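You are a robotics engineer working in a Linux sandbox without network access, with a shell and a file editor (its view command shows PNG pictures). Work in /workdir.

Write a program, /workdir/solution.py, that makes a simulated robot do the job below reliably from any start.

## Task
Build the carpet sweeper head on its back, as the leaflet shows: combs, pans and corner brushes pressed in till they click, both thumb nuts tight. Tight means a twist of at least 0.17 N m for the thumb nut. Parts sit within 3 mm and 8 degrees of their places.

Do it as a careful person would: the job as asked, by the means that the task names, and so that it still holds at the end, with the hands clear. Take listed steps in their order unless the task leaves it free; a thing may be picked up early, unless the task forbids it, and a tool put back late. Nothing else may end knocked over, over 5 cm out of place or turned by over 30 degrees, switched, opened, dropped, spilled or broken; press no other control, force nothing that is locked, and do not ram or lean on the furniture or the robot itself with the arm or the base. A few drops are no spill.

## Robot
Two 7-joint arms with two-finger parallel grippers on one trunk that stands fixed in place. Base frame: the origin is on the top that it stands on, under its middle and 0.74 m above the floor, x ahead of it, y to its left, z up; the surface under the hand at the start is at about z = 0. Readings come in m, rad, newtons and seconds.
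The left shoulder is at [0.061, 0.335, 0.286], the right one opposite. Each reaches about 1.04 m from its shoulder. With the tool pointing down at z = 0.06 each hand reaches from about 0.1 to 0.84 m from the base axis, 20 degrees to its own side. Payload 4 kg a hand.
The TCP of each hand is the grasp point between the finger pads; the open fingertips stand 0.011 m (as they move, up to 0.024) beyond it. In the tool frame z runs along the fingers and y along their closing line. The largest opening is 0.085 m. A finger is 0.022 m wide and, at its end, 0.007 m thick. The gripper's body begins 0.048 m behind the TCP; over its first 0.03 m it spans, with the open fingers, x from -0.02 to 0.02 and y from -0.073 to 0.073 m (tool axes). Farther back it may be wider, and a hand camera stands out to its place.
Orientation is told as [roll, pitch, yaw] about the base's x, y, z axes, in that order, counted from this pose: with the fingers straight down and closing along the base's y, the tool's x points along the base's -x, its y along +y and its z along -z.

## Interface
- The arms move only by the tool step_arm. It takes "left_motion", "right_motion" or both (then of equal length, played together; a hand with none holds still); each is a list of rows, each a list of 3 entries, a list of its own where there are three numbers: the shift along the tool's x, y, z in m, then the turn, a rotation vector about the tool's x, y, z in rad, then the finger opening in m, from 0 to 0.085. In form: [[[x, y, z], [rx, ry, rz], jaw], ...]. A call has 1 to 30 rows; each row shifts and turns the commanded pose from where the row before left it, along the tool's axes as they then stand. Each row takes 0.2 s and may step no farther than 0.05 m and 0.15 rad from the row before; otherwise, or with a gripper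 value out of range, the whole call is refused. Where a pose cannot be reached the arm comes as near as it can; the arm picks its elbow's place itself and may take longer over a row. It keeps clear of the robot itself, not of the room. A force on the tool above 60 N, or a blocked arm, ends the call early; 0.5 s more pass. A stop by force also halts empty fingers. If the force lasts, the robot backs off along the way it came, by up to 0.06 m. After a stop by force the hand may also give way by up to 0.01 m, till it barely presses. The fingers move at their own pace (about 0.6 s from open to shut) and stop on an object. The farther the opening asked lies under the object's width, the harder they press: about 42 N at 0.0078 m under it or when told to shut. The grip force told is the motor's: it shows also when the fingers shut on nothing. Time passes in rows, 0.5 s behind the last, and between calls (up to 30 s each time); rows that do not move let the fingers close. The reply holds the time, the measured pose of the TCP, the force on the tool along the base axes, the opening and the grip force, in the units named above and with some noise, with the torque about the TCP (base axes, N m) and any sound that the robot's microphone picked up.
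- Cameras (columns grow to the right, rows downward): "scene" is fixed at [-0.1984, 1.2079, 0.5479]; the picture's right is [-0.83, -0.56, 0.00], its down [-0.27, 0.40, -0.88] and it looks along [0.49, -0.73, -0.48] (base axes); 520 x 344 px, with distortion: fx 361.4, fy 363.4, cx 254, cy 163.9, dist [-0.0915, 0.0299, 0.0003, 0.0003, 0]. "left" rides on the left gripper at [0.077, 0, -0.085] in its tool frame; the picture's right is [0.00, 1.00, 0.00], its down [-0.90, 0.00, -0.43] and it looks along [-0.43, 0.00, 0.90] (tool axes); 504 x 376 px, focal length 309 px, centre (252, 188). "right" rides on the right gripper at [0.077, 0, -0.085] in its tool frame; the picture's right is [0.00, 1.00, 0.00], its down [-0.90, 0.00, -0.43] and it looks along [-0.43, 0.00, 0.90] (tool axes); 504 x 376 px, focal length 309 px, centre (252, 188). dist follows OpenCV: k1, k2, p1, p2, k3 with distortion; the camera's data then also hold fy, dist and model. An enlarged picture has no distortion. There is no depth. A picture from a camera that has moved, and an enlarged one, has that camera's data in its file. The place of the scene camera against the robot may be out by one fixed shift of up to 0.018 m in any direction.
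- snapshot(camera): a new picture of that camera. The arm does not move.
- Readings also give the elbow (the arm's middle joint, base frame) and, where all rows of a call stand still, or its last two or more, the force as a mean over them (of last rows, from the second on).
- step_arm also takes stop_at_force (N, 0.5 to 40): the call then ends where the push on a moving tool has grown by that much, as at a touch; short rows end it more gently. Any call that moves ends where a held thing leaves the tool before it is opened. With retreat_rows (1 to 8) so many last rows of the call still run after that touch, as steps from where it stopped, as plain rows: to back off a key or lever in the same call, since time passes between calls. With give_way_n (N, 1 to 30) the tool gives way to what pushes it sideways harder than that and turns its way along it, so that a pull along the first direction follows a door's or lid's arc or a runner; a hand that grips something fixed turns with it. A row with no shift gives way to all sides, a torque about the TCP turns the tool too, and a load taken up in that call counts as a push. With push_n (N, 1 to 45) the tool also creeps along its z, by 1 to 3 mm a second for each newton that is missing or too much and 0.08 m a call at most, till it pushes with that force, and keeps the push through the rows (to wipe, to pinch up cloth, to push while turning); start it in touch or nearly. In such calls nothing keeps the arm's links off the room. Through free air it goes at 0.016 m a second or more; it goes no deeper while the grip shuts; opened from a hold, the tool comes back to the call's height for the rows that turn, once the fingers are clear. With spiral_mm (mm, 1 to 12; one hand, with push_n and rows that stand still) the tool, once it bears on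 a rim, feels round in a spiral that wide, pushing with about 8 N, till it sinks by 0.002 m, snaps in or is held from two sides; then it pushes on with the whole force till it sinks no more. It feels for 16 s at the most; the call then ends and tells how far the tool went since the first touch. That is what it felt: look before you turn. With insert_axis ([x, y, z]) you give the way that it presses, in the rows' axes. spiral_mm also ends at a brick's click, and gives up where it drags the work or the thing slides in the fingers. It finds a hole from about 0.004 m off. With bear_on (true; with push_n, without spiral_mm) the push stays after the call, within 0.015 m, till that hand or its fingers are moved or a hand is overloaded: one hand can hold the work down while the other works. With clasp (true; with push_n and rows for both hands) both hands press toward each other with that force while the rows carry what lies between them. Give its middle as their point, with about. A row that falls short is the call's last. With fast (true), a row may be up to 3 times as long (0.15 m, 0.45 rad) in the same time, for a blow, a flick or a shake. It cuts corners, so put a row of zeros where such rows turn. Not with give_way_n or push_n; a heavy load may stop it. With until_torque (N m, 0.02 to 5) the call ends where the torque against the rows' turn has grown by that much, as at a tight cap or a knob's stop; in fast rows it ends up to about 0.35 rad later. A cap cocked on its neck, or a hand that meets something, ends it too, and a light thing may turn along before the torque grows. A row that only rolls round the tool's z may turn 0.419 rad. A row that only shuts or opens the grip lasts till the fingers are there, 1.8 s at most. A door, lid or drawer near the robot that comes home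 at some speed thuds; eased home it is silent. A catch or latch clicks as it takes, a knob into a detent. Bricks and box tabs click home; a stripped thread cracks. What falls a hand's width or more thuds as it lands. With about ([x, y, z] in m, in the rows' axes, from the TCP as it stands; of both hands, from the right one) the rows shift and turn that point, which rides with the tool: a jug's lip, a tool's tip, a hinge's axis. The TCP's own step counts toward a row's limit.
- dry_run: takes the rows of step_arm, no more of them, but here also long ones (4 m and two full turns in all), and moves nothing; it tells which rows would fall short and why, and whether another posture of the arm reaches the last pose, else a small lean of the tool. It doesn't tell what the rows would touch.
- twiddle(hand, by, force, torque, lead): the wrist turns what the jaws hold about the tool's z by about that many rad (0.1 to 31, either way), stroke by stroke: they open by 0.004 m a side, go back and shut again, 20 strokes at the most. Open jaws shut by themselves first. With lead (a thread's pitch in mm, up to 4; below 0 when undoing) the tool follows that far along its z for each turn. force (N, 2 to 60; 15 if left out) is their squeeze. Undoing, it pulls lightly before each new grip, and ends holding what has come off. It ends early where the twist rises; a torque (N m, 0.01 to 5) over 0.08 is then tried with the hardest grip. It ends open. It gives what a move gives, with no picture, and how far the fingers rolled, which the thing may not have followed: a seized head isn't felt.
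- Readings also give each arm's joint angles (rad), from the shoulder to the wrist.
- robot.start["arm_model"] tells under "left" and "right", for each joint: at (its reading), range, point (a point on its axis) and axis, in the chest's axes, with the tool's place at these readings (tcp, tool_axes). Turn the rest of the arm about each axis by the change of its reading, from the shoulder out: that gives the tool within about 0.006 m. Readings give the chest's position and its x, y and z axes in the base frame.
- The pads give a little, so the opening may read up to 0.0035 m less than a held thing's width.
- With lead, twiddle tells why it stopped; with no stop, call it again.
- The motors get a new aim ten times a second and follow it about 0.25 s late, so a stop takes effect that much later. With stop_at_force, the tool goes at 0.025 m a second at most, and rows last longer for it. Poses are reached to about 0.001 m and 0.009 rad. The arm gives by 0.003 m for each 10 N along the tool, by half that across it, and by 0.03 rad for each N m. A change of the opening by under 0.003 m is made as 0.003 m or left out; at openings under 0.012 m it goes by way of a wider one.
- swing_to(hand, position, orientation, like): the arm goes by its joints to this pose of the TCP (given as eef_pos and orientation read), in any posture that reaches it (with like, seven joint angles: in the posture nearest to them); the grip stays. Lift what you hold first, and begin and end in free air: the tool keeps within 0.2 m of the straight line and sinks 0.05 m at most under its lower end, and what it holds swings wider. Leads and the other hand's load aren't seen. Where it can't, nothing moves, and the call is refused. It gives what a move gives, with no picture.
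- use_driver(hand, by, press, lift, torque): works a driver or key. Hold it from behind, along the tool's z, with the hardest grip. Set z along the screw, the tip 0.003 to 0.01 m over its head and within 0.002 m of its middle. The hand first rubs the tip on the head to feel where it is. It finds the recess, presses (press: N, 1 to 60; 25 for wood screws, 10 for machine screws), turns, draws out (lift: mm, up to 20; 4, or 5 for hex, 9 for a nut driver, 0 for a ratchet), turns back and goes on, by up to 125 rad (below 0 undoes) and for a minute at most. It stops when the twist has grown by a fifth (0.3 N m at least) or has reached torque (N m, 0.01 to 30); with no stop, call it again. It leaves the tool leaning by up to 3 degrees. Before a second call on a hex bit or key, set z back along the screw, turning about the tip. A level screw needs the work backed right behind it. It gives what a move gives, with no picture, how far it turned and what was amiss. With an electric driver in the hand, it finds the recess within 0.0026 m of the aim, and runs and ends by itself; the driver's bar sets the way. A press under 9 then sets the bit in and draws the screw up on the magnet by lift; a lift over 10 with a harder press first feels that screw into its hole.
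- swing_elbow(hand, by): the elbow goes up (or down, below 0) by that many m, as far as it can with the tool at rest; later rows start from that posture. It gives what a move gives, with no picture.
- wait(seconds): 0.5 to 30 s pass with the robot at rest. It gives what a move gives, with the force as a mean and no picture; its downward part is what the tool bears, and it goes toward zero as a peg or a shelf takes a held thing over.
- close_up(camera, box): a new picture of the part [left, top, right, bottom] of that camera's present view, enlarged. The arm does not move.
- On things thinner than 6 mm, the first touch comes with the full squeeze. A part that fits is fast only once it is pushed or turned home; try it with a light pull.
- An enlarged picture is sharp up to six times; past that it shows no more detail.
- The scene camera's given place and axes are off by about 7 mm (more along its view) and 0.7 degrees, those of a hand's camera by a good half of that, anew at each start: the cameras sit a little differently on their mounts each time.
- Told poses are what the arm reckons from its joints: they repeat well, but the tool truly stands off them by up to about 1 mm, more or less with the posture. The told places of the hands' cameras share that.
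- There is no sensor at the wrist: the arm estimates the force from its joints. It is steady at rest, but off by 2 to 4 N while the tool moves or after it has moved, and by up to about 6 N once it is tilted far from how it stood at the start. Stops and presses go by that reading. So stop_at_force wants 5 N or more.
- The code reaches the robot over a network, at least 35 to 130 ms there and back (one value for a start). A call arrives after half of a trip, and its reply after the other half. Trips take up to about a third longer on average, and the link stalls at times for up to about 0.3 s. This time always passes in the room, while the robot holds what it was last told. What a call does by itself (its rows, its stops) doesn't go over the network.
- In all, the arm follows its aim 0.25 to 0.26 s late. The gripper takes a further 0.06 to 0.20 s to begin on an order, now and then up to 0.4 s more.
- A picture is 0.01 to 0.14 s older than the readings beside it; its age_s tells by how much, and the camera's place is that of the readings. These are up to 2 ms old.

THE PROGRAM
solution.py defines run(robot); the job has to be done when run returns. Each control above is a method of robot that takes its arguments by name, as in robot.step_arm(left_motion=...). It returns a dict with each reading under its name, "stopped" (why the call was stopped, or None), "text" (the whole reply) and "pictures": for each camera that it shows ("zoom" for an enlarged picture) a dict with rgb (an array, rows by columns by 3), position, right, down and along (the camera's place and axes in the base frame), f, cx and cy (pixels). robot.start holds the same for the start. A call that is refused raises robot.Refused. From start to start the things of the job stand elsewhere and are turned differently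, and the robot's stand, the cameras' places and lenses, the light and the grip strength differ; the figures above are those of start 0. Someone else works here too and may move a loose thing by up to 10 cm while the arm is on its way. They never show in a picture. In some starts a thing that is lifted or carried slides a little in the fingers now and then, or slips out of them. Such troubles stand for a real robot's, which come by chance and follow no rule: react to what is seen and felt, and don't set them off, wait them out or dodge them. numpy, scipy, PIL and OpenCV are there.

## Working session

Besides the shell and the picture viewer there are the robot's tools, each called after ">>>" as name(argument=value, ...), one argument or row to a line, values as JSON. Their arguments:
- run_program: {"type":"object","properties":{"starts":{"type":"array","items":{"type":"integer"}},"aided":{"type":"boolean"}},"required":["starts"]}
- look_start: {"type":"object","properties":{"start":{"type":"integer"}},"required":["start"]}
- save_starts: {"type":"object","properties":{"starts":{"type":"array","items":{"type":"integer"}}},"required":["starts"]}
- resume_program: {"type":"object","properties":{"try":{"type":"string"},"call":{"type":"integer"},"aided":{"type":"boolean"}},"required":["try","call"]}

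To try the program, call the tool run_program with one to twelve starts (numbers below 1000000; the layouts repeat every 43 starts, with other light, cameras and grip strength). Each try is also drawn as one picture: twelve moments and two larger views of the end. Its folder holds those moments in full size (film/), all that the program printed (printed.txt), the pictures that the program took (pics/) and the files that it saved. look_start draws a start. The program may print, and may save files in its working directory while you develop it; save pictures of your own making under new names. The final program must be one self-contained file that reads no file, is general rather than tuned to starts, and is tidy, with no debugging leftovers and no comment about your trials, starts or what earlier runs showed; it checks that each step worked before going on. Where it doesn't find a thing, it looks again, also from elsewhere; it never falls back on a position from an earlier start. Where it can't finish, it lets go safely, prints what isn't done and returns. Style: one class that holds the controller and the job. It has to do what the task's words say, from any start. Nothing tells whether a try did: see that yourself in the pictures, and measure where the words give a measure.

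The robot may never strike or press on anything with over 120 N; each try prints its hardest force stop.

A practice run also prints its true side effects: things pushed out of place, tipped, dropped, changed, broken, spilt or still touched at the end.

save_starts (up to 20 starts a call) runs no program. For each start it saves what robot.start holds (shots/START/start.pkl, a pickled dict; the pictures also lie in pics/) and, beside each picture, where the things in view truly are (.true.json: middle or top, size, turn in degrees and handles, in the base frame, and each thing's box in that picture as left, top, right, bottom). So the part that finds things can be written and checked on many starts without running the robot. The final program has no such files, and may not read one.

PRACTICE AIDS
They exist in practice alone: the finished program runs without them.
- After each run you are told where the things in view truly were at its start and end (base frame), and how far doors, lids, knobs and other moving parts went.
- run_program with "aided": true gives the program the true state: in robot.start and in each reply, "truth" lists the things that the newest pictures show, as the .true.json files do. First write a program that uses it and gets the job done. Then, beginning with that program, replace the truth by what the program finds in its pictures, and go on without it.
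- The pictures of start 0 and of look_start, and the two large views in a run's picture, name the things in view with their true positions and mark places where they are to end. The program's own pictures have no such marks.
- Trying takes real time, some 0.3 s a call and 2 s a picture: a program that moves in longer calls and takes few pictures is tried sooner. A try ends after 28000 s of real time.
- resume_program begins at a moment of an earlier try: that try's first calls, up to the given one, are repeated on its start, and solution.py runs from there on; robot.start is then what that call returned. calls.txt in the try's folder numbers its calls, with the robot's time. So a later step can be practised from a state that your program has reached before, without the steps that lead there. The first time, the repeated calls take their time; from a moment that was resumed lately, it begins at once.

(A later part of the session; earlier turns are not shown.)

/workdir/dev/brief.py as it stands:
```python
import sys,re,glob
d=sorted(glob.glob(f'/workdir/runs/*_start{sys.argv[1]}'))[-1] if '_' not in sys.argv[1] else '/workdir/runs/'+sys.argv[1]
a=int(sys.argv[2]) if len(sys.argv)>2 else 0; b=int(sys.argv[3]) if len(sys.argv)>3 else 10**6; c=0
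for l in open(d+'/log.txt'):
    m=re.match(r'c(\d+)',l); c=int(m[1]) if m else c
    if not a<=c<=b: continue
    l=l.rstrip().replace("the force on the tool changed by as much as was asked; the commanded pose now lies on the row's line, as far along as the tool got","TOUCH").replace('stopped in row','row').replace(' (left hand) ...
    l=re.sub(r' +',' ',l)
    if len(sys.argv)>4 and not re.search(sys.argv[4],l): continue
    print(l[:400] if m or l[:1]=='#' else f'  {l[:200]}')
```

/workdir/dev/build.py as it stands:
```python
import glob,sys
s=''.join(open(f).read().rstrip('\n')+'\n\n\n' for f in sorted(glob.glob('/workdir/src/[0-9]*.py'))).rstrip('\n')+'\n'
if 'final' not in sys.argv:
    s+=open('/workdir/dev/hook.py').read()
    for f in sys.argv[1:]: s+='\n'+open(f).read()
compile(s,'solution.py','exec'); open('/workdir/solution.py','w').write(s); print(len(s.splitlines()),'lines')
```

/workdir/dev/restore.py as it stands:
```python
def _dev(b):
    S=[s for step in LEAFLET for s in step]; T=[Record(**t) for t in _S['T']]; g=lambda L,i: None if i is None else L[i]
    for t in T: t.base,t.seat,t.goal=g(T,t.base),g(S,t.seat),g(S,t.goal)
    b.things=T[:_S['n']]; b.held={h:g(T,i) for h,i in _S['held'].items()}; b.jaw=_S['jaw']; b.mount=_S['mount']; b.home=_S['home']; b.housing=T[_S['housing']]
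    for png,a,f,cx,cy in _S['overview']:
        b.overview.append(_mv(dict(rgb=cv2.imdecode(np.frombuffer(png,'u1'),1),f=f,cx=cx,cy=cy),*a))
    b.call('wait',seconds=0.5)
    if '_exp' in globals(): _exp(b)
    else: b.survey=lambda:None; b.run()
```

```bash
cd /workdir; cat src/1_geom.py src/2_models.py; cat dev/hook.py dev/x_log.py dev/x_drop.py
```

```text
"""Build a carpet sweeper head with two arms, in the order of its leaflet.

Every thing is modelled by boxes and cylinders. It is found by its colour and measured by
fitting the model's edges to a hand camera's picture. A held part and its seat are measured
in the same picture, so that the errors of camera and arm drop out. Lengths are in metres,
those of the models in millimetres; a pose is a 4 x 4 matrix.
"""
from contextlib import suppress
from functools import lru_cache
from itertools import product
from types import SimpleNamespace as Record

import cv2
import numpy as np
from numpy.linalg import inv, norm
from scipy.optimize import linear_sum_assignment
from scipy.spatial import cKDTree
from scipy.spatial.transform import Rotation

MM = 0.001
PI = np.pi
BOTH = (-1, 1)
HANDS = ("left", "right")
OTHER = {"left": "right", "right": "left"}
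SIDE = {"left": 1, "right": -1}


# ---------------------------------------------------------------- poses

def pose(position=(0, 0, 0), turn=(0, 0, 0)):
    result = np.eye(4)
    result[:3, :3] = cv2.Rodrigues(np.array(turn, float))[0]
    result[:3, 3] = position
    return result


def shift(x=0.0, y=0.0, z=0.0):
    return pose((x, y, z))


def spin(x=0.0, y=0.0, z=0.0):
    return pose(turn=(x, y, z))


def apply(frame, points):
    return np.asarray(points) @ frame[:3, :3].T + frame[:3, 3]


def turn_of(frame):
    return Rotation.from_matrix(frame[:3, :3]).as_rotvec()


def wrap(angle):
    return (angle + PI) % (2 * PI) - PI


def gap(a, b):
    """Distance between two poses as seen from above."""
    return norm(a[:2, 3] - b[:2, 3])


def upright(frame):
    """The pose at that place and heading that stands flat on the table."""
    return pose((*frame[:2, 3], 0), (0, 0, np.arctan2(frame[1, 0], frame[0, 0])))


def plumb(tool):
    """The tool's frame, turned about the closing line so that its z points as nearly down as it can."""
    return tool @ spin(y=np.arctan2(-tool[2, 0], -tool[2, 2]))


DOWN = spin(x=PI)
READING_ZERO = spin(y=PI)
NOMINAL_MOUNT = shift(0.0768, 0, -0.0846) @ spin(y=-0.445) @ spin(z=PI / 2)


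# ---------------------------------------------------------------- solids

def box(x0, x1, y0, y1, z0, z1, round_about=-1):
    return [min(x0, x1), min(y0, y1), min(z0, z1), max(x0, x1), max(y0, y1), max(z0, z1), round_about]


def post(x, y, radius, z0, z1):
    return box(x - radius, x + radius, y - radius, y + radius, z0, z1, 2)


def axle(radius, x0, x1):
    return box(x0, x1, -radius, radius, -radius, radius, 0)


def solid(blocks):
    """The union of boxes and cylinders."""
    blocks = np.array(blocks, float)
    low, high, axis = blocks[:, :3] * MM, blocks[:, 3:6] * MM, blocks[:, 6].astype(int)
    return Record(middle=(low + high) / 2, half=(high - low) / 2, axis=axis, low=low.min(0), high=high.max(0),
                  radial=(axis[:, None] >= 0) & (np.arange(3) != axis[:, None]),
                  radius=norm(np.maximum(-low.min(0), high.max(0))))


def distance(shape, points):
    """Signed distance from each point to the solid."""
    offset = np.abs(points[:, None] - shape.middle)
    beyond = offset - shape.half
    is_round = shape.axis >= 0
    if is_round.any():
        radial = shape.radial[is_round]
        rim = norm(offset[:, is_round] * radial, axis=2) - (shape.half[is_round] * radial).max(1)
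        end = (beyond[:, is_round] * ~radial).sum(2)
        beyond[:, is_round] = np.stack([rim, end, np.full_like(rim, -1)], 2)
    return (norm(np.maximum(beyond, 0), axis=2) + np.minimum(beyond.max(2), 0)).min(1)


def passages(shape, points, ends, grow):
    """Where the line from each point (0) to its end (1) enters and leaves each block; NaN where it misses."""
    half = np.maximum(shape.half + grow, 0.1 * MM)
    start = (points[:, None] - shape.middle) / half
    way = (ends - points)[:, None] / half + 1e-9
    a = (way * way * shape.radial).sum(2) + 1e-12
    b = (start * way * shape.radial).sum(2)
    square = b * b - a * ((start * start * shape.radial).sum(2) - 1)
    root = np.sqrt(np.maximum(square, 0))
    enter = np.maximum((-start / way - 1 / np.abs(way)).max(2), (-b - root) / a)
    leave = np.minimum((-start / way + 1 / np.abs(way)).min(2), (-b + root) / a)
    return np.where((square > 0) & (leave > enter), (enter, leave), np.nan)


def crosses(shape, points, eye, grow=-0.05 * MM, behind=False):
    """Whether the solid lies between each point and the eye (or, with behind, anywhere on that line)."""
    enter, leave = passages(shape, points, eye, grow)
    return (np.isfinite(enter) if behind else (leave > 0) & (enter < 1)).any(1)


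def spaced(length, step):
    """Evenly spread values within -1..1, about a step apart on that length."""
    count = max(1, round(length / step))
    return (2 * np.arange(count) + 1) / count - 1


def modelled(blocks, step, holes=(), tinted=None, edgeless=()):
    """A solid with samples of its convex edges, and of the inside of its first (tinted) blocks."""
    shape, unit, rows = solid([*blocks, *edgeless]), np.eye(3), []
    shape.step, shape.edged = step * MM, len(blocks)
    for middle, half, axis in zip(shape.middle[:len(blocks)], shape.half, shape.axis):
        for k in range(3) if axis < 0 else [axis]:
            along, a, b = unit[k], unit[(k + 1) % 3], unit[(k + 2) % 3]
            if axis < 0:
                rows += [(middle + half * (t * along + i * a + j * b), along, a, b)
                         for t in spaced(2 * half[k], shape.step) for i in BOTH for j in BOTH]
                continue
            for angle in PI * spaced(max(2 * PI * half @ a, 10 * shape.step), shape.step):
                out = np.cos(angle) * a + np.sin(angle) * b
                rows += [(middle + half * (out + i * along), np.cross(along, out), out, along) for i in BOTH]
    points, tangents, a, b = np.array(rows).transpose(1, 0, 2)
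    filled = sum(distance(shape, points + 0.15 * MM * (i * a + j * b)) < 0 for i in BOTH for j in BOTH)
    shape.points, shape.tangents = points[filled == 1], tangents[filled == 1]
    for radius, z in holes:
        angle = PI * spaced(24, 1)
        out = np.c_[np.cos(angle), np.sin(angle), 0 * angle]
        shape.points = np.r_[shape.points, (radius * out + [0, 0, z]) * MM]
        shape.tangents = np.r_[shape.tangents, np.cross([0, 0, 1], out)]
    cloud = np.random.default_rng(0).uniform(shape.low, shape.high, (3000, 3))
    shape.filling = cloud[distance(solid([*blocks[:tinted], *edgeless]), cloud) < -0.6 * MM][:80]
    return shape


def edges_seen(shape, eye):
    """Points and tangents of the edges and cylinder flanks that show from the eye."""
    points, tangents = [shape.points], [shape.tangents]
    for middle, half, axis, radial in zip(shape.middle[:shape.edged], shape.half, shape.axis, shape.radial):
        towards, radius = (eye - middle) * radial, (half * radial).max()
        if axis < 0 or norm(towards) < 1.2 * radius:
            continue
        along, cosine = np.eye(3)[axis], radius / norm(towards)
        line = middle + cosine ** 2 * towards + np.outer(spaced(2 * half[axis], shape.step), half * along)
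        aside = cosine * np.sqrt(1 - cosine ** 2) * np.cross(along, towards)
        points += [line + aside, line - aside]
        tangents += [np.tile(along, (2 * len(line), 1))]
    points, tangents = np.vstack(points), np.vstack(tangents)
    shown = ~crosses(shape, points, eye)
    return points[shown], tangents[shown]


def skin(shape, step):
    """Points on the surface of a solid, for clearance checks."""
    found = []
    for middle, half, radial in zip(shape.middle, shape.half, shape.radial):
        grid = np.stack(np.meshgrid(*[np.linspace(-1, 1, 2 + int(2 * h / step)) for h in half]), -1).reshape(-1, 3)
        grid = grid[np.abs(grid).max(1) == 1]
        grid /= np.where(radial, np.maximum(1, norm(grid * radial, axis=1))[:, None], 1)
        found.append(middle + half * grid)
    return np.vstack(found)


# ---------------------------------------------------------------- the kit

def housing_shape():
    blocks = [box(-118, 118, -98, 98, 0, 4)] + [post(s * 135, t * 80, 14.85, 0, 44) for s in BOTH for t in BOTH]
    for s in BOTH:
        blocks += [box(-118, 118, s * 94.85, s * 98, 0, 43.9), box(s * 114.8, s * 118, -98, 98, 0, 43.9),
                   box(-88, 88, s * 37.5, s * 39.5, 1, 8.8), box(-88, 88, s * 54.5, s * 56.5, 1, 8.8),
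                   box(s * 86, s * 90.5, -96, 96, 1, 37), box(s * 109.85, s * 116, -96, 96, 1, 37),
                   post(s * 100.2, 0, 7, 1, 44), post(s * 100.2, 0, 3, 1, 59.5),
                   box(-114, 114, s * 97, s * 100.7, 17, 26.2),
                   box(s * 86, s * 90.5, -18.6, 18.6, 1, 44), box(s * 109.85, s * 116, -48.1, 48.1, 1, 44)]
        for t in BOTH:
            blocks += [box(s * 86, s * 90.5, t * 26.4, t * 48.1, 1, 44), box(s * 86, s * 90.5, t * 55.9, t * 96, 1, 44),
                       box(s * 109.85, s * 116, t * 55.9, t * 96, 1, 44), box(s * 116, s * 130, t * 69, t * 91, 0, 40),
                       post(s * 135, t * 80, 2.3, 1, 53.3)]
    return modelled(blocks, 3, tinted=1)


def rack_shape():
    blocks = [box(-95, 95, -25, 25, 0, 4.5)]
    for x in RACK_SLOTS:
        for s in BOTH:
            blocks += [box(x + s * 10.1, x + s * 15.2, y0, y1, 1, top)
                       for y0, y1, top in ((-12, 12, 27), (-12, -4, 34), (4, 12, 34))]
    return modelled(blocks, 3, tinted=1)


def cradle_shape():
    blocks = [box(-92, 92, -54.6, 54.6, 0, 4.5)]
    for s in BOTH:
        blocks += [box(s * 86, s * 92, y0, y1, 1, top)
                   for y0, y1, top in ((-54.6, 54.6, 25), (-54.6, -40, 32), (-32, 32, 32), (40, 54.6, 32))]
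    return modelled(blocks, 3)


RACK_SLOTS = (-78, -26, 26, 78)
SHAPES = {
    "housing": housing_shape(),
    "rack": rack_shape(),
    "cradle": cradle_shape(),
    "comb": modelled([box(-84.9, 84.9, -6.95, 6.95, 0.2, 3.8), box(-70, 70, -1.5, 1.5, 1, 37.7)], 2),
    "pan": modelled([box(-83.1, 83.1, -15.05, 15.05, 0, 1), box(-3, 3, -14.95, 14.95, 1, 39.95)]
                    + [box(-83.5, 83.5, s * 15.95, s * 18.5, 31.8, 32.4) for s in BOTH]
                    + [box(s * 83.55, s * 85.5, -16, 16, 31.8, 32.4) for s in BOTH], 2.5,
                    edgeless=[block for s in BOTH for x, y, z in ((83.1, 15.05, 0.5), (84.3, 16.8, 16)) for block in (
                        box(-x, x, s * (y - 2), s * y, z, z + 16), box(s * (x - 2), s * x, -y, y, z, z + 16))]),
    "wheel": modelled([axle(23.2, -4.5, 4.5), axle(21.7, -6, 6), axle(16.5, -6.25, 6.25), axle(4.5, -9, 9),
                       axle(3, -13.2, 13.2)], 1.5, tinted=2),
    "roller": modelled([axle(20.5, -64.5, -16.4), axle(20.5, 16.4, 64.5), axle(8.6, -78.2, 78.2),
                        axle(4.9, -85.1, 85.1), axle(3, -89.2, 89.2)], 2, tinted=2),
    "guard": modelled([box(-14.45, 14.45, -27.4, 27.4, 0.2, 7.8)]
                      + [box(s * 9.75, s * 14.45, -82.85, 82.85, 0.2, 7.8) for s in BOTH]
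                      + [box(-14.45, 14.45, s * 76.7, s * 82.85, 0.2, 7.8) for s in BOTH], 2,
                      holes=((3.55, 7.9), (3.55, 0.1))),
    "nut": modelled([post(0, 0, 12.4, 0, 10.5)], 1, holes=((3.2, 10.5), (3.2, 0))),
    "brush": modelled([post(0, 0, 13.9, 0.3, 9.8)], 1, edgeless=[post(0, 0, 12.5, 1, 19)]),
}
BULKS = dict(SHAPES, brush=modelled([post(0, 0, 13.9, 0, 19)], 1),
             leaflet=solid([box(-93 + 8.7 * k, 97, -210, 210, 0, 13.3 * (k + 1)) for k in range(20)]),
             wall=solid([box(115, 400, -1500, 1500, 0, 1000)]),
             fence=solid([box(-1000, 1000, 0, 1000, 0, 330)]),
             robot=solid([post(0, 0, 50, 0, 55), post(0, 0, 25, 0, 120), box(-100, 78, -28, 28, 105, 135),
                          post(-60, 0, 42, 105, 145), box(-60, 15, -18, 18, 120, 300),
                          box(-260, -30, -18, 18, 250, 900), post(60, 330, 47, 0, 340), post(60, -330, 47, 0, 340)]))
SKINS = {kind: skin(BULKS[kind], 0.005) for kind in SHAPES}


def fingertip(opening):
    """How far the fingertips stand beyond the TCP; they move on an arc."""
    return np.sqrt(0.0575 ** 2 - (opening / 2 - 0.0057) ** 2) - 0.0332


@lru_cache(maxsize=None)
def gripper(opening_mm):
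    """The hand at that opening: what hides things from its camera, and its surface in three degrees of detail."""
    y, tip = opening_mm / 2, fingertip(opening_mm * MM) / MM
    fingers, links = [], []
    for s in BOTH:
        fingers += [box(-11, 11, s * y, s * (y + 7.5), tip - 37.5, tip),
                    box(-7, 7, s * (y + 7), s * (y + 12), tip - 37.5, tip - 6)]
        links += [box(-14, 14, s * y, s * (y + 18), tip - 52, tip - 36),
                  box(-20, 20, s * y, s * (y + 32), tip - 62, tip - 43),
                  box(-20, 20, 0, s * (y / 2 + 52), -100, tip - 60)]
    body = [post(0, 0, 47, -330, -85), box(35, 104, -16, 16, -118, -76), box(-62, -35, -18, 18, -110, -66),
            box(30, 88, -46, 46, -165, -125)]
    return Record(shape=solid(fingers + links), fingers=skin(solid(fingers), 0.005),
                  links=skin(solid(links), 0.014), body=skin(solid(body), 0.03))


OPEN_PADS = modelled([block for s in BOTH for block in (
    box(-10.95, 11, s * 42.85, s * 49.55, -26.8, 7.8), box(0, 11.2, s * 44.27, s * 49.55, -25.8, 6.8),
    box(-8.5, 8.5, s * 42.85, s * 49.55, 0, 10.8))], 1.2)




# ================= dev hook
import sys as _sys, pickle as _pk, time as _tm, traceback as _tb, io as _io
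_log = open('log.txt', 'w'); _out = _sys.stdout; _print = print; _N = [0, 0]; _B = [None]
np.set_printoptions(precision=2, suppress=True, linewidth=220)
def _l(*a): _print(*a, file=_log, flush=True)
def print(*a, **k): _l('#', *a)
def _who():
    f = _sys._getframe(2); n = []
    while f and f.f_code.co_name not in ('run', '_run'): n.append(f.f_code.co_name); f = f.f_back
    return '/'.join([x for x in n[::-1] if x not in ('call', 'move', 'go', 'ask', 'persist', 'fill_a_seat', 'fetch', 'deliver', 'look', 'look_from', 'fit_edges', 'measure', '<genexpr>')][-3:])
class _Robot:
    def __init__(s, r): s._r = r; s.start = r.start; s.Refused = r.Refused
    def __getattr__(s, name):
        def f(**k):
            t0 = _tm.time(); r = getattr(s._r, name)(**k); _N[0] += 1
            if 'time' in r and 'left_eef_pos' in r:
                h = k.get('hand') or ('left' if 'left_motion' in k else 'right')
                extra = [x for x in r['text'].split('\n') if not x.startswith(('left', 'right', 'chest', 'time', 'truth')) and x]
                known = ('eef_pos', 'orientation', 'ft_force', 'mean force', 'torque', 'opening', 'grip_force', 'joint angles', 'elbow', "z of")
                extra += [x for x in r['text'].split('\n') if x.startswith(('left', 'right')) and not x.split(':')[0].endswith(known)]
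                _l(f"c{_N[0]} t{r['time']:.0f} {h[0]} {_who()} n{len(k.get(h + '_motion', []))}", np.round(np.array(r[h + '_eef_pos']) * 1e3, 1), 'F', r.get(h + '_mean force', r[h + '_ft_force']),
                   f"o{r[h + '_opening'] * 1e3:.1f} g{r[h + '_grip_force']:.0f}", ' | '.join(extra)[:330])
            elif name == 'dry_run' and 'fall short' in r['text']: _l(f'c{_N[0]} dry', _who(), r['text'][:260])
            s.truth = r.get('truth')
            return r
        return f
def _state(b):
    S = [s for step in LEAFLET for s in step]; T = b.things + [x for x in b.held.values() if x]; ix = lambda L, x: None if x is None else [i for i, y in enumerate(L) if y is x][0]
    if b.housing is None or not any(t is b.housing for t in T): return None
    return dict(T=[dict(vars(t), base=ix(T, t.base), seat=ix(S, t.seat), goal=ix(S, getattr(t, 'goal', None))) for t in T], n=len(b.things), held={h: ix(T, x) for h, x in b.held.items()},
                jaw=dict(b.jaw), mount=dict(b.mount), home=b.home, housing=ix(T, b.housing))
_lower = SweeperBuilder.lower
def _lw(b, hand, seated):
    r = _lower(b, hand, seated); print('   lower', b.held[hand].kind, r, np.round((b.tool(hand) - seated)[:3, 3] * 1e3, 1)); return r
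SweeperBuilder.lower = _lw
_mv = make_view
def make_view(picture, *a):
    v = _mv(picture, *a); v.rgb = picture['rgb']; _N[1] += 1; v.id = _N[1]; v.fits = []; b = _B[0]; _flush()
    v.meta = dict(who=_who(), call=_N[0], args=a, f=picture['f'], cx=picture['cx'], cy=picture['cy'], truth=getattr(b.robot, 'truth', None),
                  things=[(t.kind, t.frame.copy()) for t in b.things], held={h: x and dict(kind=x.kind, tool_part=x.tool_part, width=x.width) for h, x in b.held.items()},
                  state=_state(b))
    _B[1:] = [v]; _l(f'c{_N[0]} view {v.id}', v.meta['who']); return v
def _flush():
    for v in _B[1:]:
        cv2.imwrite(f'v{v.id:03}.png', v.rgb[:, :, ::-1]); _pk.dump((v.meta, v.fits), open(f'v{v.id:03}.pkl', 'wb'))
_al = align
def align(shape, frame, views, spread, about=None, blockers=(), mask=None):
    f, q = _al(shape, frame, views, spread, about, blockers, mask); w = _who(); view = views[0]
    if not any(x in w for x in ('fit_blob', 'sightings', 'refined', 'strays')):
        kind = ([k for k, s in SHAPES.items() if s is shape] + ['?'])[0]; A = pose(frame[:3, 3]) if about is None else about; d = inv(A) @ f @ inv(frame) @ A
        _l(f"   fit {kind}{'' if mask is None or kind == 'brush' else ' mask'} q{q:.2f}", np.round(d[:3, 3] * 1e3, 1), np.round(np.degrees(turn_of(d)), 1))
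        if (mask is None or kind == 'brush') and kind != '?': view.fits.append((kind, f, q, edge_model(shape, f, view, f, [view.hand, *blockers], False)[0].astype(np.float32)))
    return f, q
def run(robot):
    b = _B[0] = SweeperBuilder(_Robot(robot)); t0 = _tm.time()
    try:
        if '_dev' in globals(): _dev(b)
        else: b.run()
    except Exception: _l(_tb.format_exc()); _print(_tb.format_exc()[-400:])
    _flush(); _l('END', round(_tm.time() - t0), 'cpu', round(_tm.process_time()))
    _print(''.join([x for x in open('log.txt') if x.startswith('#') and not x.startswith('#   ')][-6:])[-420:], 'real', round(_tm.time() - t0))
# dev: log the searches against the truth (aided run)
_NAME={'comb':'brush comb','pan':'dust pan','guard':'wheel guard','nut':'thumb nut','brush':'corner brush','wheel':'sweeper wheel','roller':'brush roller','housing':'sweeper housing','rack':'rack','cradle':'cradle'}
_TR=[]
_look=SweeperBuilder.look
def _lk(b,hand):
    v=_look(b,hand); _TR.append(b.robot.truth or []); return v
SweeperBuilder.look=_lk
def _mid(t): return apply(t.frame,(BULKS[t.kind].low+BULKS[t.kind].high)/2)
def _true(b,thing,since):
    known=[_mid(t) for t in b.placed(thing) if t.kind==thing.kind]
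    c=[t for L in _TR[since:] for t in L if t['name']==_NAME[thing.kind] and all(norm(np.array(t['centre'])-k)>.012 for k in known)]
    return min(c,key=lambda t:norm(np.array(t['centre'])-_mid(thing)),default=None)
_ex=SweeperBuilder.examine
def _exa(b,kind,point):
    o=_ex(b,kind,point); print('   EXAM',kind,'views',_N[1]-2,np.round(point*1e3),'->',np.round(_mid(o)*1e3),f'q{o.quality:.2f}'); return o
SweeperBuilder.examine=_exa
_fa=SweeperBuilder.find_again
def _find(b,thing):
    n=len(_TR); v0=_N[1]+1; ok=False
    try: _fa(b,thing); ok=True
    finally:
        t=_true(b,thing,n)
        print('FOUND' if ok else 'NOTFOUND',thing.kind,f'v{v0}-{_N[1]}','prop' if thing.propped else thing.base.kind if thing.base else 'table','zrow',np.round(thing.frame[2,:3],2),
              t and (np.round((_mid(thing)-t['centre'])*1e3).tolist(),t['centre'][2],t.get('tilt')))
SweeperBuilder.find_again=_find
# dev: drop parts on purpose to practise the recovery (aided run; build with x_log.py). _RATES: kind -> chance; _LIFT: share of drops in the lift
_RATES=globals().get('_RATES',{}); _LIFT=globals().get('_LIFT',.6)
_dl=SweeperBuilder.deliver
def _deliver(b,hand):
    part=b.held[hand]
    if not getattr(part,'dropped',0):
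        part.dropped=1
        if b.rng.random()<_RATES.get(part.kind,.5):
            b.park(OTHER[hand]); u=b.rng.random(); tool=b.tool(hand)
            fr=best_hold(hand,part.kind,b.housing.frame@part.goal.place,b.present_grip(hand),b.placed())[1]
            path=None if fr is None or u<_LIFT else b.clear_path(hand,b.aloft(hand,shift(z=.07)@fr@inv(part.tool_part)))
            if path is None:
                top=b.aloft(hand,tool); rows=b.rows(hand,[shift(z=b.rng.random()*(top[2,3]-tool[2,3]))@tool]); k=len(rows)-1; mode='lift'
            else:
                rows=b.rows(hand,path); k=int(b.rng.uniform(0,1)*len(rows)); rows=rows[:k+2]; mode=f'way{k}/{len(path)}'
            b.jaw[hand]=min(OPEN,max(.016,part.width+.012))
            for r in rows[k:]: r[2]=b.jaw[hand]
            rows+=[[[0,0,0],[0,0,0],b.jaw[hand]]]*3; b.held[hand]=None
            for i in range(0,len(rows),30): b.call('step_arm',**{f'{hand}_motion':rows[i:i+30]})
            b.held[hand]=part; b.give_up_hold(hand,b.tool(hand)@part.tool_part); print('INJ',part.kind,mode,np.round(part.frame[:3,3]*1e3)); b.lose(part,'was dropped')
    return _dl(b,hand)
SweeperBuilder.deliver=_deliver
def _dev(b):
    b.rng=np.random.default_rng(int(abs(b.state['left_eef_pos'][0])*1e5)+globals().get('_SEED',0))
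    if not b.persist(3,b.survey): return
    for step in LEAFLET:
        while b.vacant(step):
            if not b.persist(7,b.fill_a_seat,step):
                print('GIVEUP',step[0].kind)
                part=[x for x in b.held.values() if x]
                for hand in HANDS: b.persist(3,b.put_down,hand)
                part=(part or sorted(b.loose(step[0].kind),key=lambda p:(not p.lost,not p.propped,not getattr(p,'dropped',0))))[0]
                part.seat=b.vacant(step)[0]; b.persist(2,b.withdraw)
                if b.housing.lost or step[0].kind=='guard': return
    b.survey=lambda:None; b.run()
```

```bash
cd /workdir; python3 dev/brief.py 034_start37 660 760 2>&1 | cut -c1-200 | head -120
```

```text
c660 view 94 take/grip/_lk
   fit nut q1.00 [0.2 0.1 0.2] [-0. 0.1 -0. ]
c661 t1142 r n4 [ 337. -383.2 58. ] F [2.8, 0.4, -3.5] o23.0 g48
c663 t1145 r set_down/travel n13 [ 397.1 -214.2 110.6] F [3.3, 0.2, -0.2] o0.0 g39 row 9: the held thing left the tool
# Trouble: the nut slipped out of the right hand.
c664 t1147 r withdraw/set_jaw n2 [ 397. -214.3 110.9] F [2.29, 0.04, -0.32] o12.8 g0
c665 t1149 r withdraw n4 [ 402.9 -216.9 155.6] F [1.4, -0.7, -0.6] o12.8 g0
c667 t1154 r sweep/look_at/travel n18 [ 422.1 -237.4 403.8] F [0.3, 0.0, -1.1] o84.8 g0
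c668 view 95 sweep/look_at/_lk
c670 t1158 r examine/look_at/travel n14 [ 388.6 -285.8 174.9] F [1.6, 0.6, 0.6] o84.8 g0
c671 view 96 examine/look_at/_lk
c673 t1164 r examine/look_at/travel n24 [ 372. -324.9 173.8] F [1.9, 1.6, 1.6] o84.8 g0
c674 view 97 examine/look_at/_lk
c676 t1171 r examine/look_at/travel n29 [ 364.2 -203. 173.9] F [1.3, 2.2, 0.9] o84.8 g0
c677 view 98 examine/look_at/_lk
# EXAM nut views 96 [ 392. -264. 25.] -> [ 388. -265. 12.] q0.93
# FOUND nut v95-98 table zrow [ 0. -1. 0.] ([-0.0, -0.0, 0.0], 0.012, 90)
c679 t1183 r take/travel n30 [ 356.2 -324.3 173.6] F [1.8, 0.4, 0.8] o84.8 g0
c680 t1187 r take/travel n20 [ 364.3 -337.9 128.2] F [1.9, -0.4, 0.1] o84.8 g0
c681 view 99 take/_lk
   fit nut mask q0.46 [-0.9 0.3 -0.7] [ 0. -0. -0.1]
   fit nut q0.95 [ 0.4 -1.4 -0.4] [ 0. -0. -0.1]
   fit nut mask q0.45 [-0.7 0.3 -0.6] [ 0. -0. -1.4]
   fit nut q0.95 [ 0.3 -1.4 -0.4] [ 0. -0. 0.]
c683 t1189 r take/stand_off n5 [ 374.3 -302.6 61.7] F [1.0, -0.14, -1.51] o32.0 g0
c684 view 100 take/_lk
   fit nut mask q0.37 [ 0.6 3.5 -1.9] [ 0. -0. 1.7]
   fit nut q0.88 [ 0.6 -0.3 -0.3] [-0. 0. -0.6]
   fit nut mask q0.43 [-0.1 3.6 -2.1] [ 0. -0. 10.8]
   fit nut q0.85 [ 0.4 -0.2 -0.2] [ 0. -0. -3.5]
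c685 t1191 r take/grip/settle n2 [ 377.8 -299.8 61.9] F [0.0, -0.1, -1.2] o32.0 g0
c686 t1193 r take/grip/feel n9 [ 383. -280.3 27.4] F [-0.4, -0.3, 0.3] o32.0 g0
c687 t1194 r grip/shut/set_jaw n2 [ 382.8 -280.3 28.1] F [-0.07, 0.64, 2.06] o23.0 g48
c688 view 101 take/grip/_lk
   fit nut q0.89 [2.6 0.1 0.7] [-0. 0.3 0. ]
c689 t1196 r n4 [ 382.7 -280.6 57.9] F [-0.5, -0.3, 0.3] o23.0 g47
c691 t1206 r set_down/travel n27 [ 133.1 -104.6 111.5] F [2.9, 1.8, -1.2] o23.0 g48
c692 t1210 r set_down/feel n14 [ 133.3 -104.8 44.7] F [2.6, 1.2, -1.1] o23.0 g48
c693 t1211 r set_down/touch_down n3 [ 133.7 -103.9 44.9] F [2.53, 1.43, -1.19] o23.0 g48
c694 t1213 r set_down/touch_down/feel n8 [ 133.7 -104.5 30.7] F [1.1, 0.0, -0.5] o23.0 g48
c695 t1214 r let_go/release/set_jaw n2 [ 133.7 -104.5 30.8] F [1.14, 0.11, -0.16] o32.0 g0
c696 t1216 r let_go/release/back_off n5 [153.5 -92.1 69.9] F [2.1, 2.2, -1.1] o32.0 g0
c698 t1224 r take/park/travel n30 [ 188.1 -708.2 418.8] F [0.2, 1.0, -0.6] o85.1 g0
c699 t1225 r take/park/travel n1 [ 188.1 -708.2 418.8] F [0.2, 0.97, -0.78] o85.1 g0
c701 t1232 l take/travel n30 [200. -63.8 155.8] F [-0.3, -0.4, -0.4] o85.1 g0
c702 t1233 l take/travel n2 [185.1 -72.8 126.7] F [-1.4, -0.1, -0.6] o85.1 g0
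c703 view 102 take/_lk
   fit nut mask q0.38 [-0.7 -0.9 -1.1] [-0. 0. 0.3]
   fit nut q0.90 [ 0.8 0.4 -0.3] [-0. 0. -0.2]
   fit nut mask q0.40 [-0.9 -0.6 -1.1] [-0. 0. -3.]
   fit nut q0.91 [ 0.9 0.3 -0.3] [-0. 0. 0.8]
c705 t1235 l take/stand_off n5 [152.7 -92.8 62.4] F [-1.77, -0.18, -0.35] o32.0 g0
c706 view 103 take/_lk
   fit nut mask q0.63 [-3. -1.8 -2.8] [-0. 0. -0.8]
   fit nut q0.92 [0.3 0.1 0.2] [ 0. -0. 0.1]
   fit nut mask q0.67 [-3.1 -1.9 -2.9] [-0. 0. 0.4]
   fit nut q0.91 [0.3 0.1 0.3] [ 0. -0. -0.4]
c707 t1236 l take/grip/settle n2 [150.2 -94.7 62.6] F [-0.9, 0.1, 0.5] o32.0 g0
c708 t1239 l take/grip/feel n9 [ 132.8 -105.1 26.6] F [-2.1, -1.1, -0.8] o32.0 g0
c709 t1240 l grip/shut/set_jaw n2 [ 132.9 -105.1 27.7] F [-1.16, -1.37, -0.48] o23.0 g48
c710 view 104 take/grip/_lk
   fit nut q0.17 [-1.5 0.1 -0.3] [-0. -0. -0.]
# Trouble: the nut is not seen between the fingers.
c711 t1241 l withdraw/set_jaw n2 [ 132.9 -105. 27.6] F [-0.81, -1.0, -0.76] o28.8 g0
c712 t1244 l withdraw n4 [152.2 -93.3 66.6] F [-1.4, -0.8, -0.9] o28.8 g0
c714 t1246 l take/travel n4 [181.6 -76.4 127.7] F [-1.0, -1.5, -1.5] o85.1 g0
c715 view 105 take/_lk
   fit nut mask q0.34 [ 1.4 1.8 -1.1] [-0. 0. 0.1]
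   fit nut q0.91 [ 0.9 0.3 -0.3] [-0. 0. -0.1]
   fit nut mask q0.31 [ 1.6 3.6 -1.1] [-0. 0. -9.5]
   fit nut q0.87 [ 0.5 -0.6 -0.2] [-0. 0. 1.8]
c717 t1248 l take/stand_off n5 [152.3 -92.3 61.7] F [-1.41, -0.6, -0.51] o31.7 g0
c718 view 106 take/_lk
   fit nut mask q0.58 [-2.9 -1.8 -2.8] [-0. 0. -0.4]
   fit nut q0.90 [ 0.2 -0. 0.3] [ 0. -0. 0.3]
   fit nut mask q0.55 [-2.9 -2.1 -2.9] [-0. 0. 1.4]
   fit nut q0.93 [0. 0.1 0.3] [ 0. -0. -0.6]
c719 t1249 l take/grip/settle n2 [150.4 -94.6 61.6] F [-0.6, -0.2, -0.5] o31.7 g0
c720 t1250 l take/grip/settle n2 [149.5 -95. 62.6] F [-1.8, -0.6, -0.7] o31.7 g0
c721 t1252 l take/grip/feel n9 [ 133.1 -104.7 27. ] F [-1.0, -1.1, -1.5] o31.7 g0
c722 t1253 l take/grip/settle n2 [ 132.1 -104.7 27.8] F [-0.8, -1.1, -1.5] o31.7 g0
c723 t1254 l take/grip/settle n2 [ 132.4 -104. 26.9] F [-0.8, -0.9, -0.9] o31.7 g0
c724 t1255 l take/grip/settle n2 [ 132.6 -104.3 28.1] F [-0.7, 0.0, -0.6] o31.7 g0
c725 t1257 l grip/shut/set_jaw n2 [ 132.6 -104.3 28.1] F [-0.76, 1.34, 1.03] o23.0 g48
c726 view 107 take/grip/_lk
   fit nut q0.23 [-2.1 0.1 -0.4] [-0. -0.1 -0. ]
# Trouble: the nut is not seen between the fingers.
c727 t1258 l withdraw/set_jaw n2 [ 132.6 -104.3 28. ] F [-0.21, 0.85, -0.38] o28.8 g0
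c728 t1261 l withdraw n4 [152.3 -93.5 66.2] F [-1.4, 0.1, -1.4] o28.8 g0
c730 t1268 l take/park/travel n30 [253.3 677.3 414.6] F [0.9, 1.4, 0.8] o85.1 g0
c731 t1269 l take/park/travel n3 [181.9 706.8 419.2] F [0.6, 0.4, -0.3] o85.1 g0
c733 t1276 r take/travel n30 [197.4 -67.3 156.1] F [1.8, 1.6, -0.3] o85.1 g0
c734 t1277 r take/travel n2 [181.9 -75.9 128. ] F [1.5, 1.1, -1.8] o85.1 g0
c735 view 108 take/_lk
   fit nut mask q0.27 [ 2. 1.8 -0.8] [-0. 0. -0.1]
   fit nut q0.90 [ 1.9 1. -0.4] [-0. 0. -0.1]
   fit nut mask q0.32 [ 2.1 1.9 -0.7] [-0. 0. 3.8]
   fit nut q0.86 [ 2.2 0.7 -0.4] [-0. 0. -0.6]
c737 t1279 r take/stand_off n5 [153.7 -91.5 62.4] F [1.28, 0.55, -1.71] o31.7 g0
c738 view 109 take/_lk
   fit nut mask q0.33 [-3.5 -2.4 -2.2] [-0. 0. -0.3]
   fit nut q0.88 [ 0.7 0.1 -0.3] [ 0. -0. 0.4]
   fit nut mask q0.32 [-3.5 -2.5 -2. ] [0. 0. 1.4]
   fit nut q0.88 [ 1. 0.2 -0.3] [-0. 0. -0.3]
c739 t1280 r take/grip/settle n2 [151.5 -94.4 62.3] F [1.6, 1.9, 0.1] o31.7 g0
c740 t1283 r take/grip/feel n9 [ 132.8 -104. 26.3] F [0.6, 0.6, -2.1] o31.7 g0
c741 t1284 r take/grip/settle n2 [ 134.3 -103.3 27.4] F [1.5, 0.0, -1.0] o31.7 g0
c742 t1285 r take/grip/settle n2 [ 134. -104.1 28.2] F [1.9, 0.7, -1.1] o31.7 g0
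c743 t1286 r grip/shut/set_jaw n2 [ 134. -104.2 28.1] F [1.97, 0.77, -1.12] o23.0 g48
c744 view 110 take/grip/_lk
   fit nut q0.94 [2.2 0. 0.7] [-0. 0.4 0. ]
c745 t1287 r n4 [ 133.9 -104.2 57.9] F [1.4, 0.1, -1.4] o23.0 g48
c747 t1294 r set_down/travel n25 [438. 382.2 105.3] F [-1.1, 2.3, 1.2] o23.0 g48
c748 t1298 r set_down/feel n15 [436.7 382.9 32.7] F [0.0, 1.7, 0.6] o23.0 g48
c749 t1299 r set_down/touch_down n3 [436.6 382.8 32.6] F [-0.19, 1.5, 0.63] o23.0 g47
c750 t1301 r set_down/touch_down/feel n8 [437. 383. 21.6] F [0.3, 0.5, 4.1] o23.0 g48
c751 t1303 r let_go/release/set_jaw n2 [437. 382.9 21.5] F [0.87, 1.51, 0.63] o32.0 g0
c752 t1306 r let_go/release/back_off n5 [405. 359.9 41.2] F [-0.4, 0.0, 0.1] o32.0 g0
c754 t1317 r take/park/travel n30 [ 537.1 -293.1 395.3] F [0.0, 0.4, 1.4] o85.1 g0
c755 t1322 r take/park/travel n19 [ 188.3 -708. 418.6] F [0.2, 1.7, -0.9] o85.1 g0
```

```bash
cd /workdir; cat dev/crop.py; python3 dev/crop.py 034_start37 nut 30 5 4 93 94 99 100 101 104 107 110 111 112 113 118
```

```text
import sys; sys.path.insert(0,'/workdir/dev')
from lib import *
# crop.py start kind halfwidth scale cols ids
s,kind,h,k,cols=sys.argv[1],sys.argv[2],int(sys.argv[3]),float(sys.argv[4]),int(sys.argv[5]); ims=[]
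for a in sys.argv[6:]:
  r=a.rstrip('r').split('-')
  for i in range(int(r[0]),int(r[-1])+1):
    v=load(s,i); f=[x for x in v.fits if x[0]==kind]
    c=project(v,f[-1][1][:3,3]) if f else np.array([252,188]); x0=int(np.clip(c[0]-h,0,504-2*h)); y0=int(np.clip(c[1]-h,0,376-2*h))
    im=cv2.resize(np.clip((v.rgb[y0:y0+2*h,x0:x0+2*h,::-1]/255.)**.7*290,0,255).astype('u1'),None,fx=k,fy=k,interpolation=cv2.INTER_CUBIC)
    if not a.endswith('r'):
      for kd,F,q,px in v.fits:
        for p in np.round((px-[x0,y0]+.5)*k-.5).astype(int):
            if (p>=0).all() and (p<len(im)-1).all(): im[p[1]:p[1]+2,p[0]:p[0]+2]=(255,255,0) if kd!=kind else (255,0,255)
    cv2.putText(im,f"{i} {v.meta['who'][:12]}",(2,12),0,.45,(255,255,255),1); ims.append(im)
mont(ims,cols)
```

View /workdir/v/a.png

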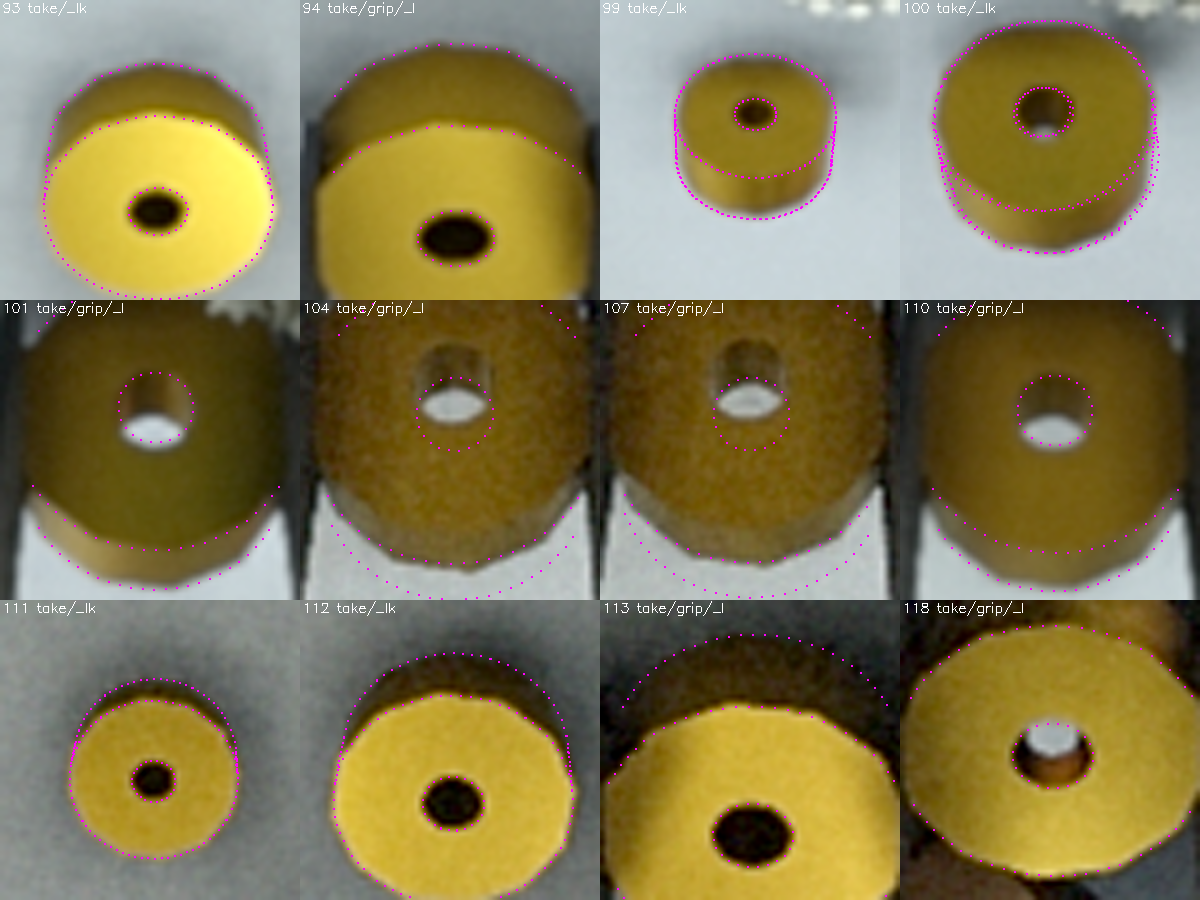

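```bash
cd /workdir; cat dev/lib.py; cat dev/resume.py; python3 dev/brief.py 034_start37 905 950 2>&1 | cut -c1-200 | head -80
```

```text
import glob,pickle,time,sys,os
for _f in sorted(glob.glob('/workdir/src/[0-9]*.py')): exec(compile(open(_f).read(),_f,'exec')) if _f[13]<'6' else None
np.set_printoptions(precision=2,suppress=True,linewidth=200)
def oldview(f,mount=NOMINAL_MOUNT):
    p,tr=pickle.load(open(f,'rb')); T=np.eye(4); T[:3,3],T[:3,:3]=p['tool']
    v=make_view(p,T,mount,0.085); v.truth=tr; v.rgb=p['rgb']; return v
def draw(im,view,shape,T,col=(0,255,255),k=1,blockers=None):
    px=edge_model(shape,T,view,T,[view.hand] if blockers is None else blockers,False)[0]
    for q in np.round((px+.5)*k-.5).astype(int): im[q[1],q[0]]=col
def canvas(view,k=1): return cv2.resize(np.ascontiguousarray(view.rgb[:,:,::-1]),None,fx=k,fy=k,interpolation=cv2.INTER_CUBIC)
def mont(ims,cols,out='/workdir/v/a.png'):
    ims=list(ims)
    while len(ims)%cols: ims.append(ims[0]*0)
    cv2.imwrite(out,np.vstack([np.hstack(ims[i:i+cols]) for i in range(0,len(ims),cols)]))
def calview(s,h,i):
    v=oldview(f'/workdir/runs/007_start{s}/s_{h}{i}.pkl'); T0=v.tool; v.camera=NOMINAL_MOUNT
    T,q=align(OPEN_PADS,np.eye(4),v,[.004]*3+[.007]*3,about=NOMINAL_MOUNT,blockers=[]); v.camera=T0@inv(T)@NOMINAL_MOUNT; return v
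def rundir(s): return sorted(glob.glob(f'/workdir/runs/*_start{s}'))[-1] if '_' not in str(s) else f'/workdir/runs/{s}'
def load(s,i):
    d=rundir(s); m,fits=pickle.load(open(f'{d}/v{i:03}.pkl','rb')); rgb=cv2.imread(f'{d}/v{i:03}.png')[:,:,::-1]
    v=make_view(dict(rgb=rgb,f=m['f'],cx=m['cx'],cy=m['cy']),*m['args']); v.rgb=rgb; v.meta=m; v.fits=fits
    v.things=[Record(kind=k,frame=f) for k,f in m['things']]; v.held={h:x and Record(**x) for h,x in m['held'].items()}; return v
def state(s,i):
    """things, held, housing, overview, views of a run at view i"""
    v=load(s,i); st=v.meta['state']; S=[x for step in LEAFLET for x in step]; T=[Record(**t) for t in st['T']]; g=lambda L,i: None if i is None else L[i]
    for t in T: t.base,t.seat,t.goal=g(T,t.base),g(S,t.seat),g(S,t.goal)
    ov=[load(s,k) for k in range(1,9)]
    for k,o in enumerate(ov): o.camera=o.tool@st['mount']['left' if k<4 else 'right']
    return Record(view=v,things=T[:st['n']],held={h:g(T,i) for h,i in st['held'].items()},housing=T[st['housing']],home=st['home'],overview=ov,mount=st['mount'])
"""resume.py RUN VIEW [script.py] : build solution.py that restores the builder's state of that view and runs _exp(b) (or goes on with the job)."""
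import sys,pickle,base64,subprocess,glob,cv2
sys.path.insert(0,'/workdir/dev'); from lib import rundir
d=rundir(sys.argv[1]); i=int(sys.argv[2]); L=lambda k:pickle.load(open(f'{d}/v{k:03}.pkl','rb'))[0]
m=L(i); st=m['state']; st['overview']=[]
for k in range(1,9):
    o=L(k); st['overview'].append((cv2.imencode('.jpg',cv2.imread(f'{d}/v{k:03}.png')[:,:,::-1],[1,90])[1].tobytes(),(o['args'][0],st['mount']['left' if k<5 else 'right'],o['args'][2]),o['f'],o['cx'],o['cy']))
open('/tmp/_res.py','w').write(f"import base64\n_S=_pk.loads(base64.b64decode({base64.b64encode(pickle.dumps(st))!r}))\n"+open('/workdir/dev/restore.py').read()+(open(sys.argv[3]).read() if len(sys.argv)>3 else ''))
subprocess.run(['python3','/workdir/dev/build.py','/tmp/_res.py']); print('try',d,'call',m['call'])
c905 t1725 l tighten/shut/set_jaw n2 [257.8 -2.4 80.6] F [0.0, -0.13, -1.0] o23.0 g48
c906 t1727 l tighten/stroke/bear n4 [257.9 -2.4 80.5] F [-1.67, 3.32, 12.84] o23.0 g48
c907 t1737 l insert/tighten/stroke n27 [259.1 -3. 78.6] F [-1.3, 3.9, 15.7] o23.0 g48
c908 t1739 l tighten/stroke/bear n4 [258.1 -2.1 78.6] F [0.98, 0.21, -1.11] o23.0 g48
c909 t1740 l insert/tighten/set_jaw n2 [258.6 -1. 78.7] F [0.56, 0.69, -0.67] o32.0 g0
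c910 t1744 l insert/tighten n18 [258. -1.7 80.2] F [-0.1, -0.4, -1.0] o32.0 g0
c911 t1746 l tighten/shut/set_jaw n2 [258. -1.6 80.1] F [-0.09, -0.42, -0.78] o23.0 g48
c912 t1747 l tighten/stroke/bear n4 [258. -1.8 80. ] F [-1.77, 2.64, 13.06] o23.0 g47
c913 t1754 l insert/tighten/stroke n27 [258.8 -3.1 77.6] F [0.3, 3.8, 16.3] o23.0 g47
c914 t1755 l tighten/stroke/bear n4 [258.2 -1.5 77.8] F [1.54, -0.71, -0.51] o23.0 g48
c915 t1757 l tighten/release/set_jaw n2 [257.9 -0.9 77.6] F [0.92, 0.67, -0.32] o32.0 g0
c916 t1758 l tighten/release/back_off n5 [257.9 -2.3 122.5] F [-1.6, -0.2, -2.4] o32.0 g0
# Trouble: the nut spins freely, as it does when upside down.
c917 t1761 l withdraw n4 [257.9 -1.8 168.2] F [-1.2, -0.5, -0.7] o32.0 g0
c919 t1766 l take/travel n14 [258.1 -2.1 192.7] F [-0.6, 0.3, -1.5] o85.1 g0
c920 view 116 take/_lk
   fit nut q1.00 [ 0. -0.4 -0. ] [ 0.2 0.4 -0. ]
c922 t1768 l take/stand_off n5 [258.3 -2.2 118.6] F [-0.42, -0.23, -1.31] o30.7 g0
c923 view 117 take/_lk
   fit nut q0.99 [-0.2 0.2 -0.1] [-0.2 -0.3 -0. ]
c924 t1770 l take/grip/feel n9 [258.3 -2.6 78.5] F [-0.8, 1.3, -1.5] o30.7 g0
c925 t1771 l take/grip/settle n2 [258.6 -2.6 78.8] F [-0.9, 1.2, -1.5] o30.7 g0
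c926 t1772 l take/grip/settle n2 [258.1 -0.9 77.3] F [-0.4, -0.2, -0.7] o30.7 g0
c927 t1773 l take/grip/settle n2 [257.4 -2.1 78.3] F [-0.6, 0.6, -1.4] o30.7 g0
c928 t1774 l take/grip/settle n2 [257.5 -1.9 78.2] F [-0.6, 0.4, -1.5] o30.7 g0
c929 t1775 l take/grip/settle n2 [258.7 -2.3 78.4] F [-1.1, -0.1, -1.3] o30.7 g0
c930 t1776 l take/grip/settle n2 [257.8 -1.7 78.3] F [-0.4, -1.2, -0.8] o30.7 g0
c931 t1778 l grip/shut/set_jaw n2 [257.8 -1.7 78.4] F [-0.42, -1.01, -0.71] o25.0 g48
c932 view 118 take/grip/_lk
   fit nut q1.00 [-0.3 0.1 0.1] [-0.1 -0.2 -0. ]
c933 t1780 l n4 [258.2 -1.4 108.8] F [-0.8, -0.1, -1.3] o25.0 g48
# Trouble: there is no way to bring the nut to its seat.
c934 t1784 l withdraw n1 [258. -1.5 108.5] F [-0.55, -0.08, -1.32] o25.0 g48
# Trouble: there is no way to bring the nut to its seat.
c935 t1787 l withdraw n1 [258. -1.5 108.5] F [-0.57, -0.05, -1.33] o25.0 g48
# Trouble: there is no way to bring the nut to its seat.
c936 t1790 l withdraw n1 [258. -1.5 108.5] F [-0.54, -0.05, -1.32] o25.0 g48
# Trouble: there is no way to bring the nut to its seat.
c937 t1795 l withdraw n1 [258. -1.5 108.5] F [-0.52, -0.06, -1.27] o25.0 g48
# Trouble: there is no way to bring the nut to its seat.
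c938 t1799 l withdraw n1 [258. -1.5 108.5] F [-0.51, -0.07, -1.23] o25.0 g48
# Trouble: there is no way to bring the nut to its seat.
c939 t1804 l put_down/feel n23 [258.2 -1.9 78.3] F [0.1, 0.5, 0.2] o25.0 g48 row 9: TOUCH
c940 t1806 l let_go/release/set_jaw n2 [258.2 -1.9 78.2] F [0.46, 0.26, -0.73] o29.4 g0
c941 t1807 l let_go/release/back_off n5 [258.5 -1.5 123.7] F [0.2, 0.1, -0.9] o29.4 g0
c943 t1815 l park/travel n30 [185.7 707.2 418.5] F [0.0, -0.5, 1.0] o85.1 g0
c944 t1815 l park/travel n1 [185.4 707.2 418.4] F [0.1, -0.28, 0.67] o85.1 g0
# Not done: 1 x nut, 4 x brush.
  END 3353 cpu 198
```

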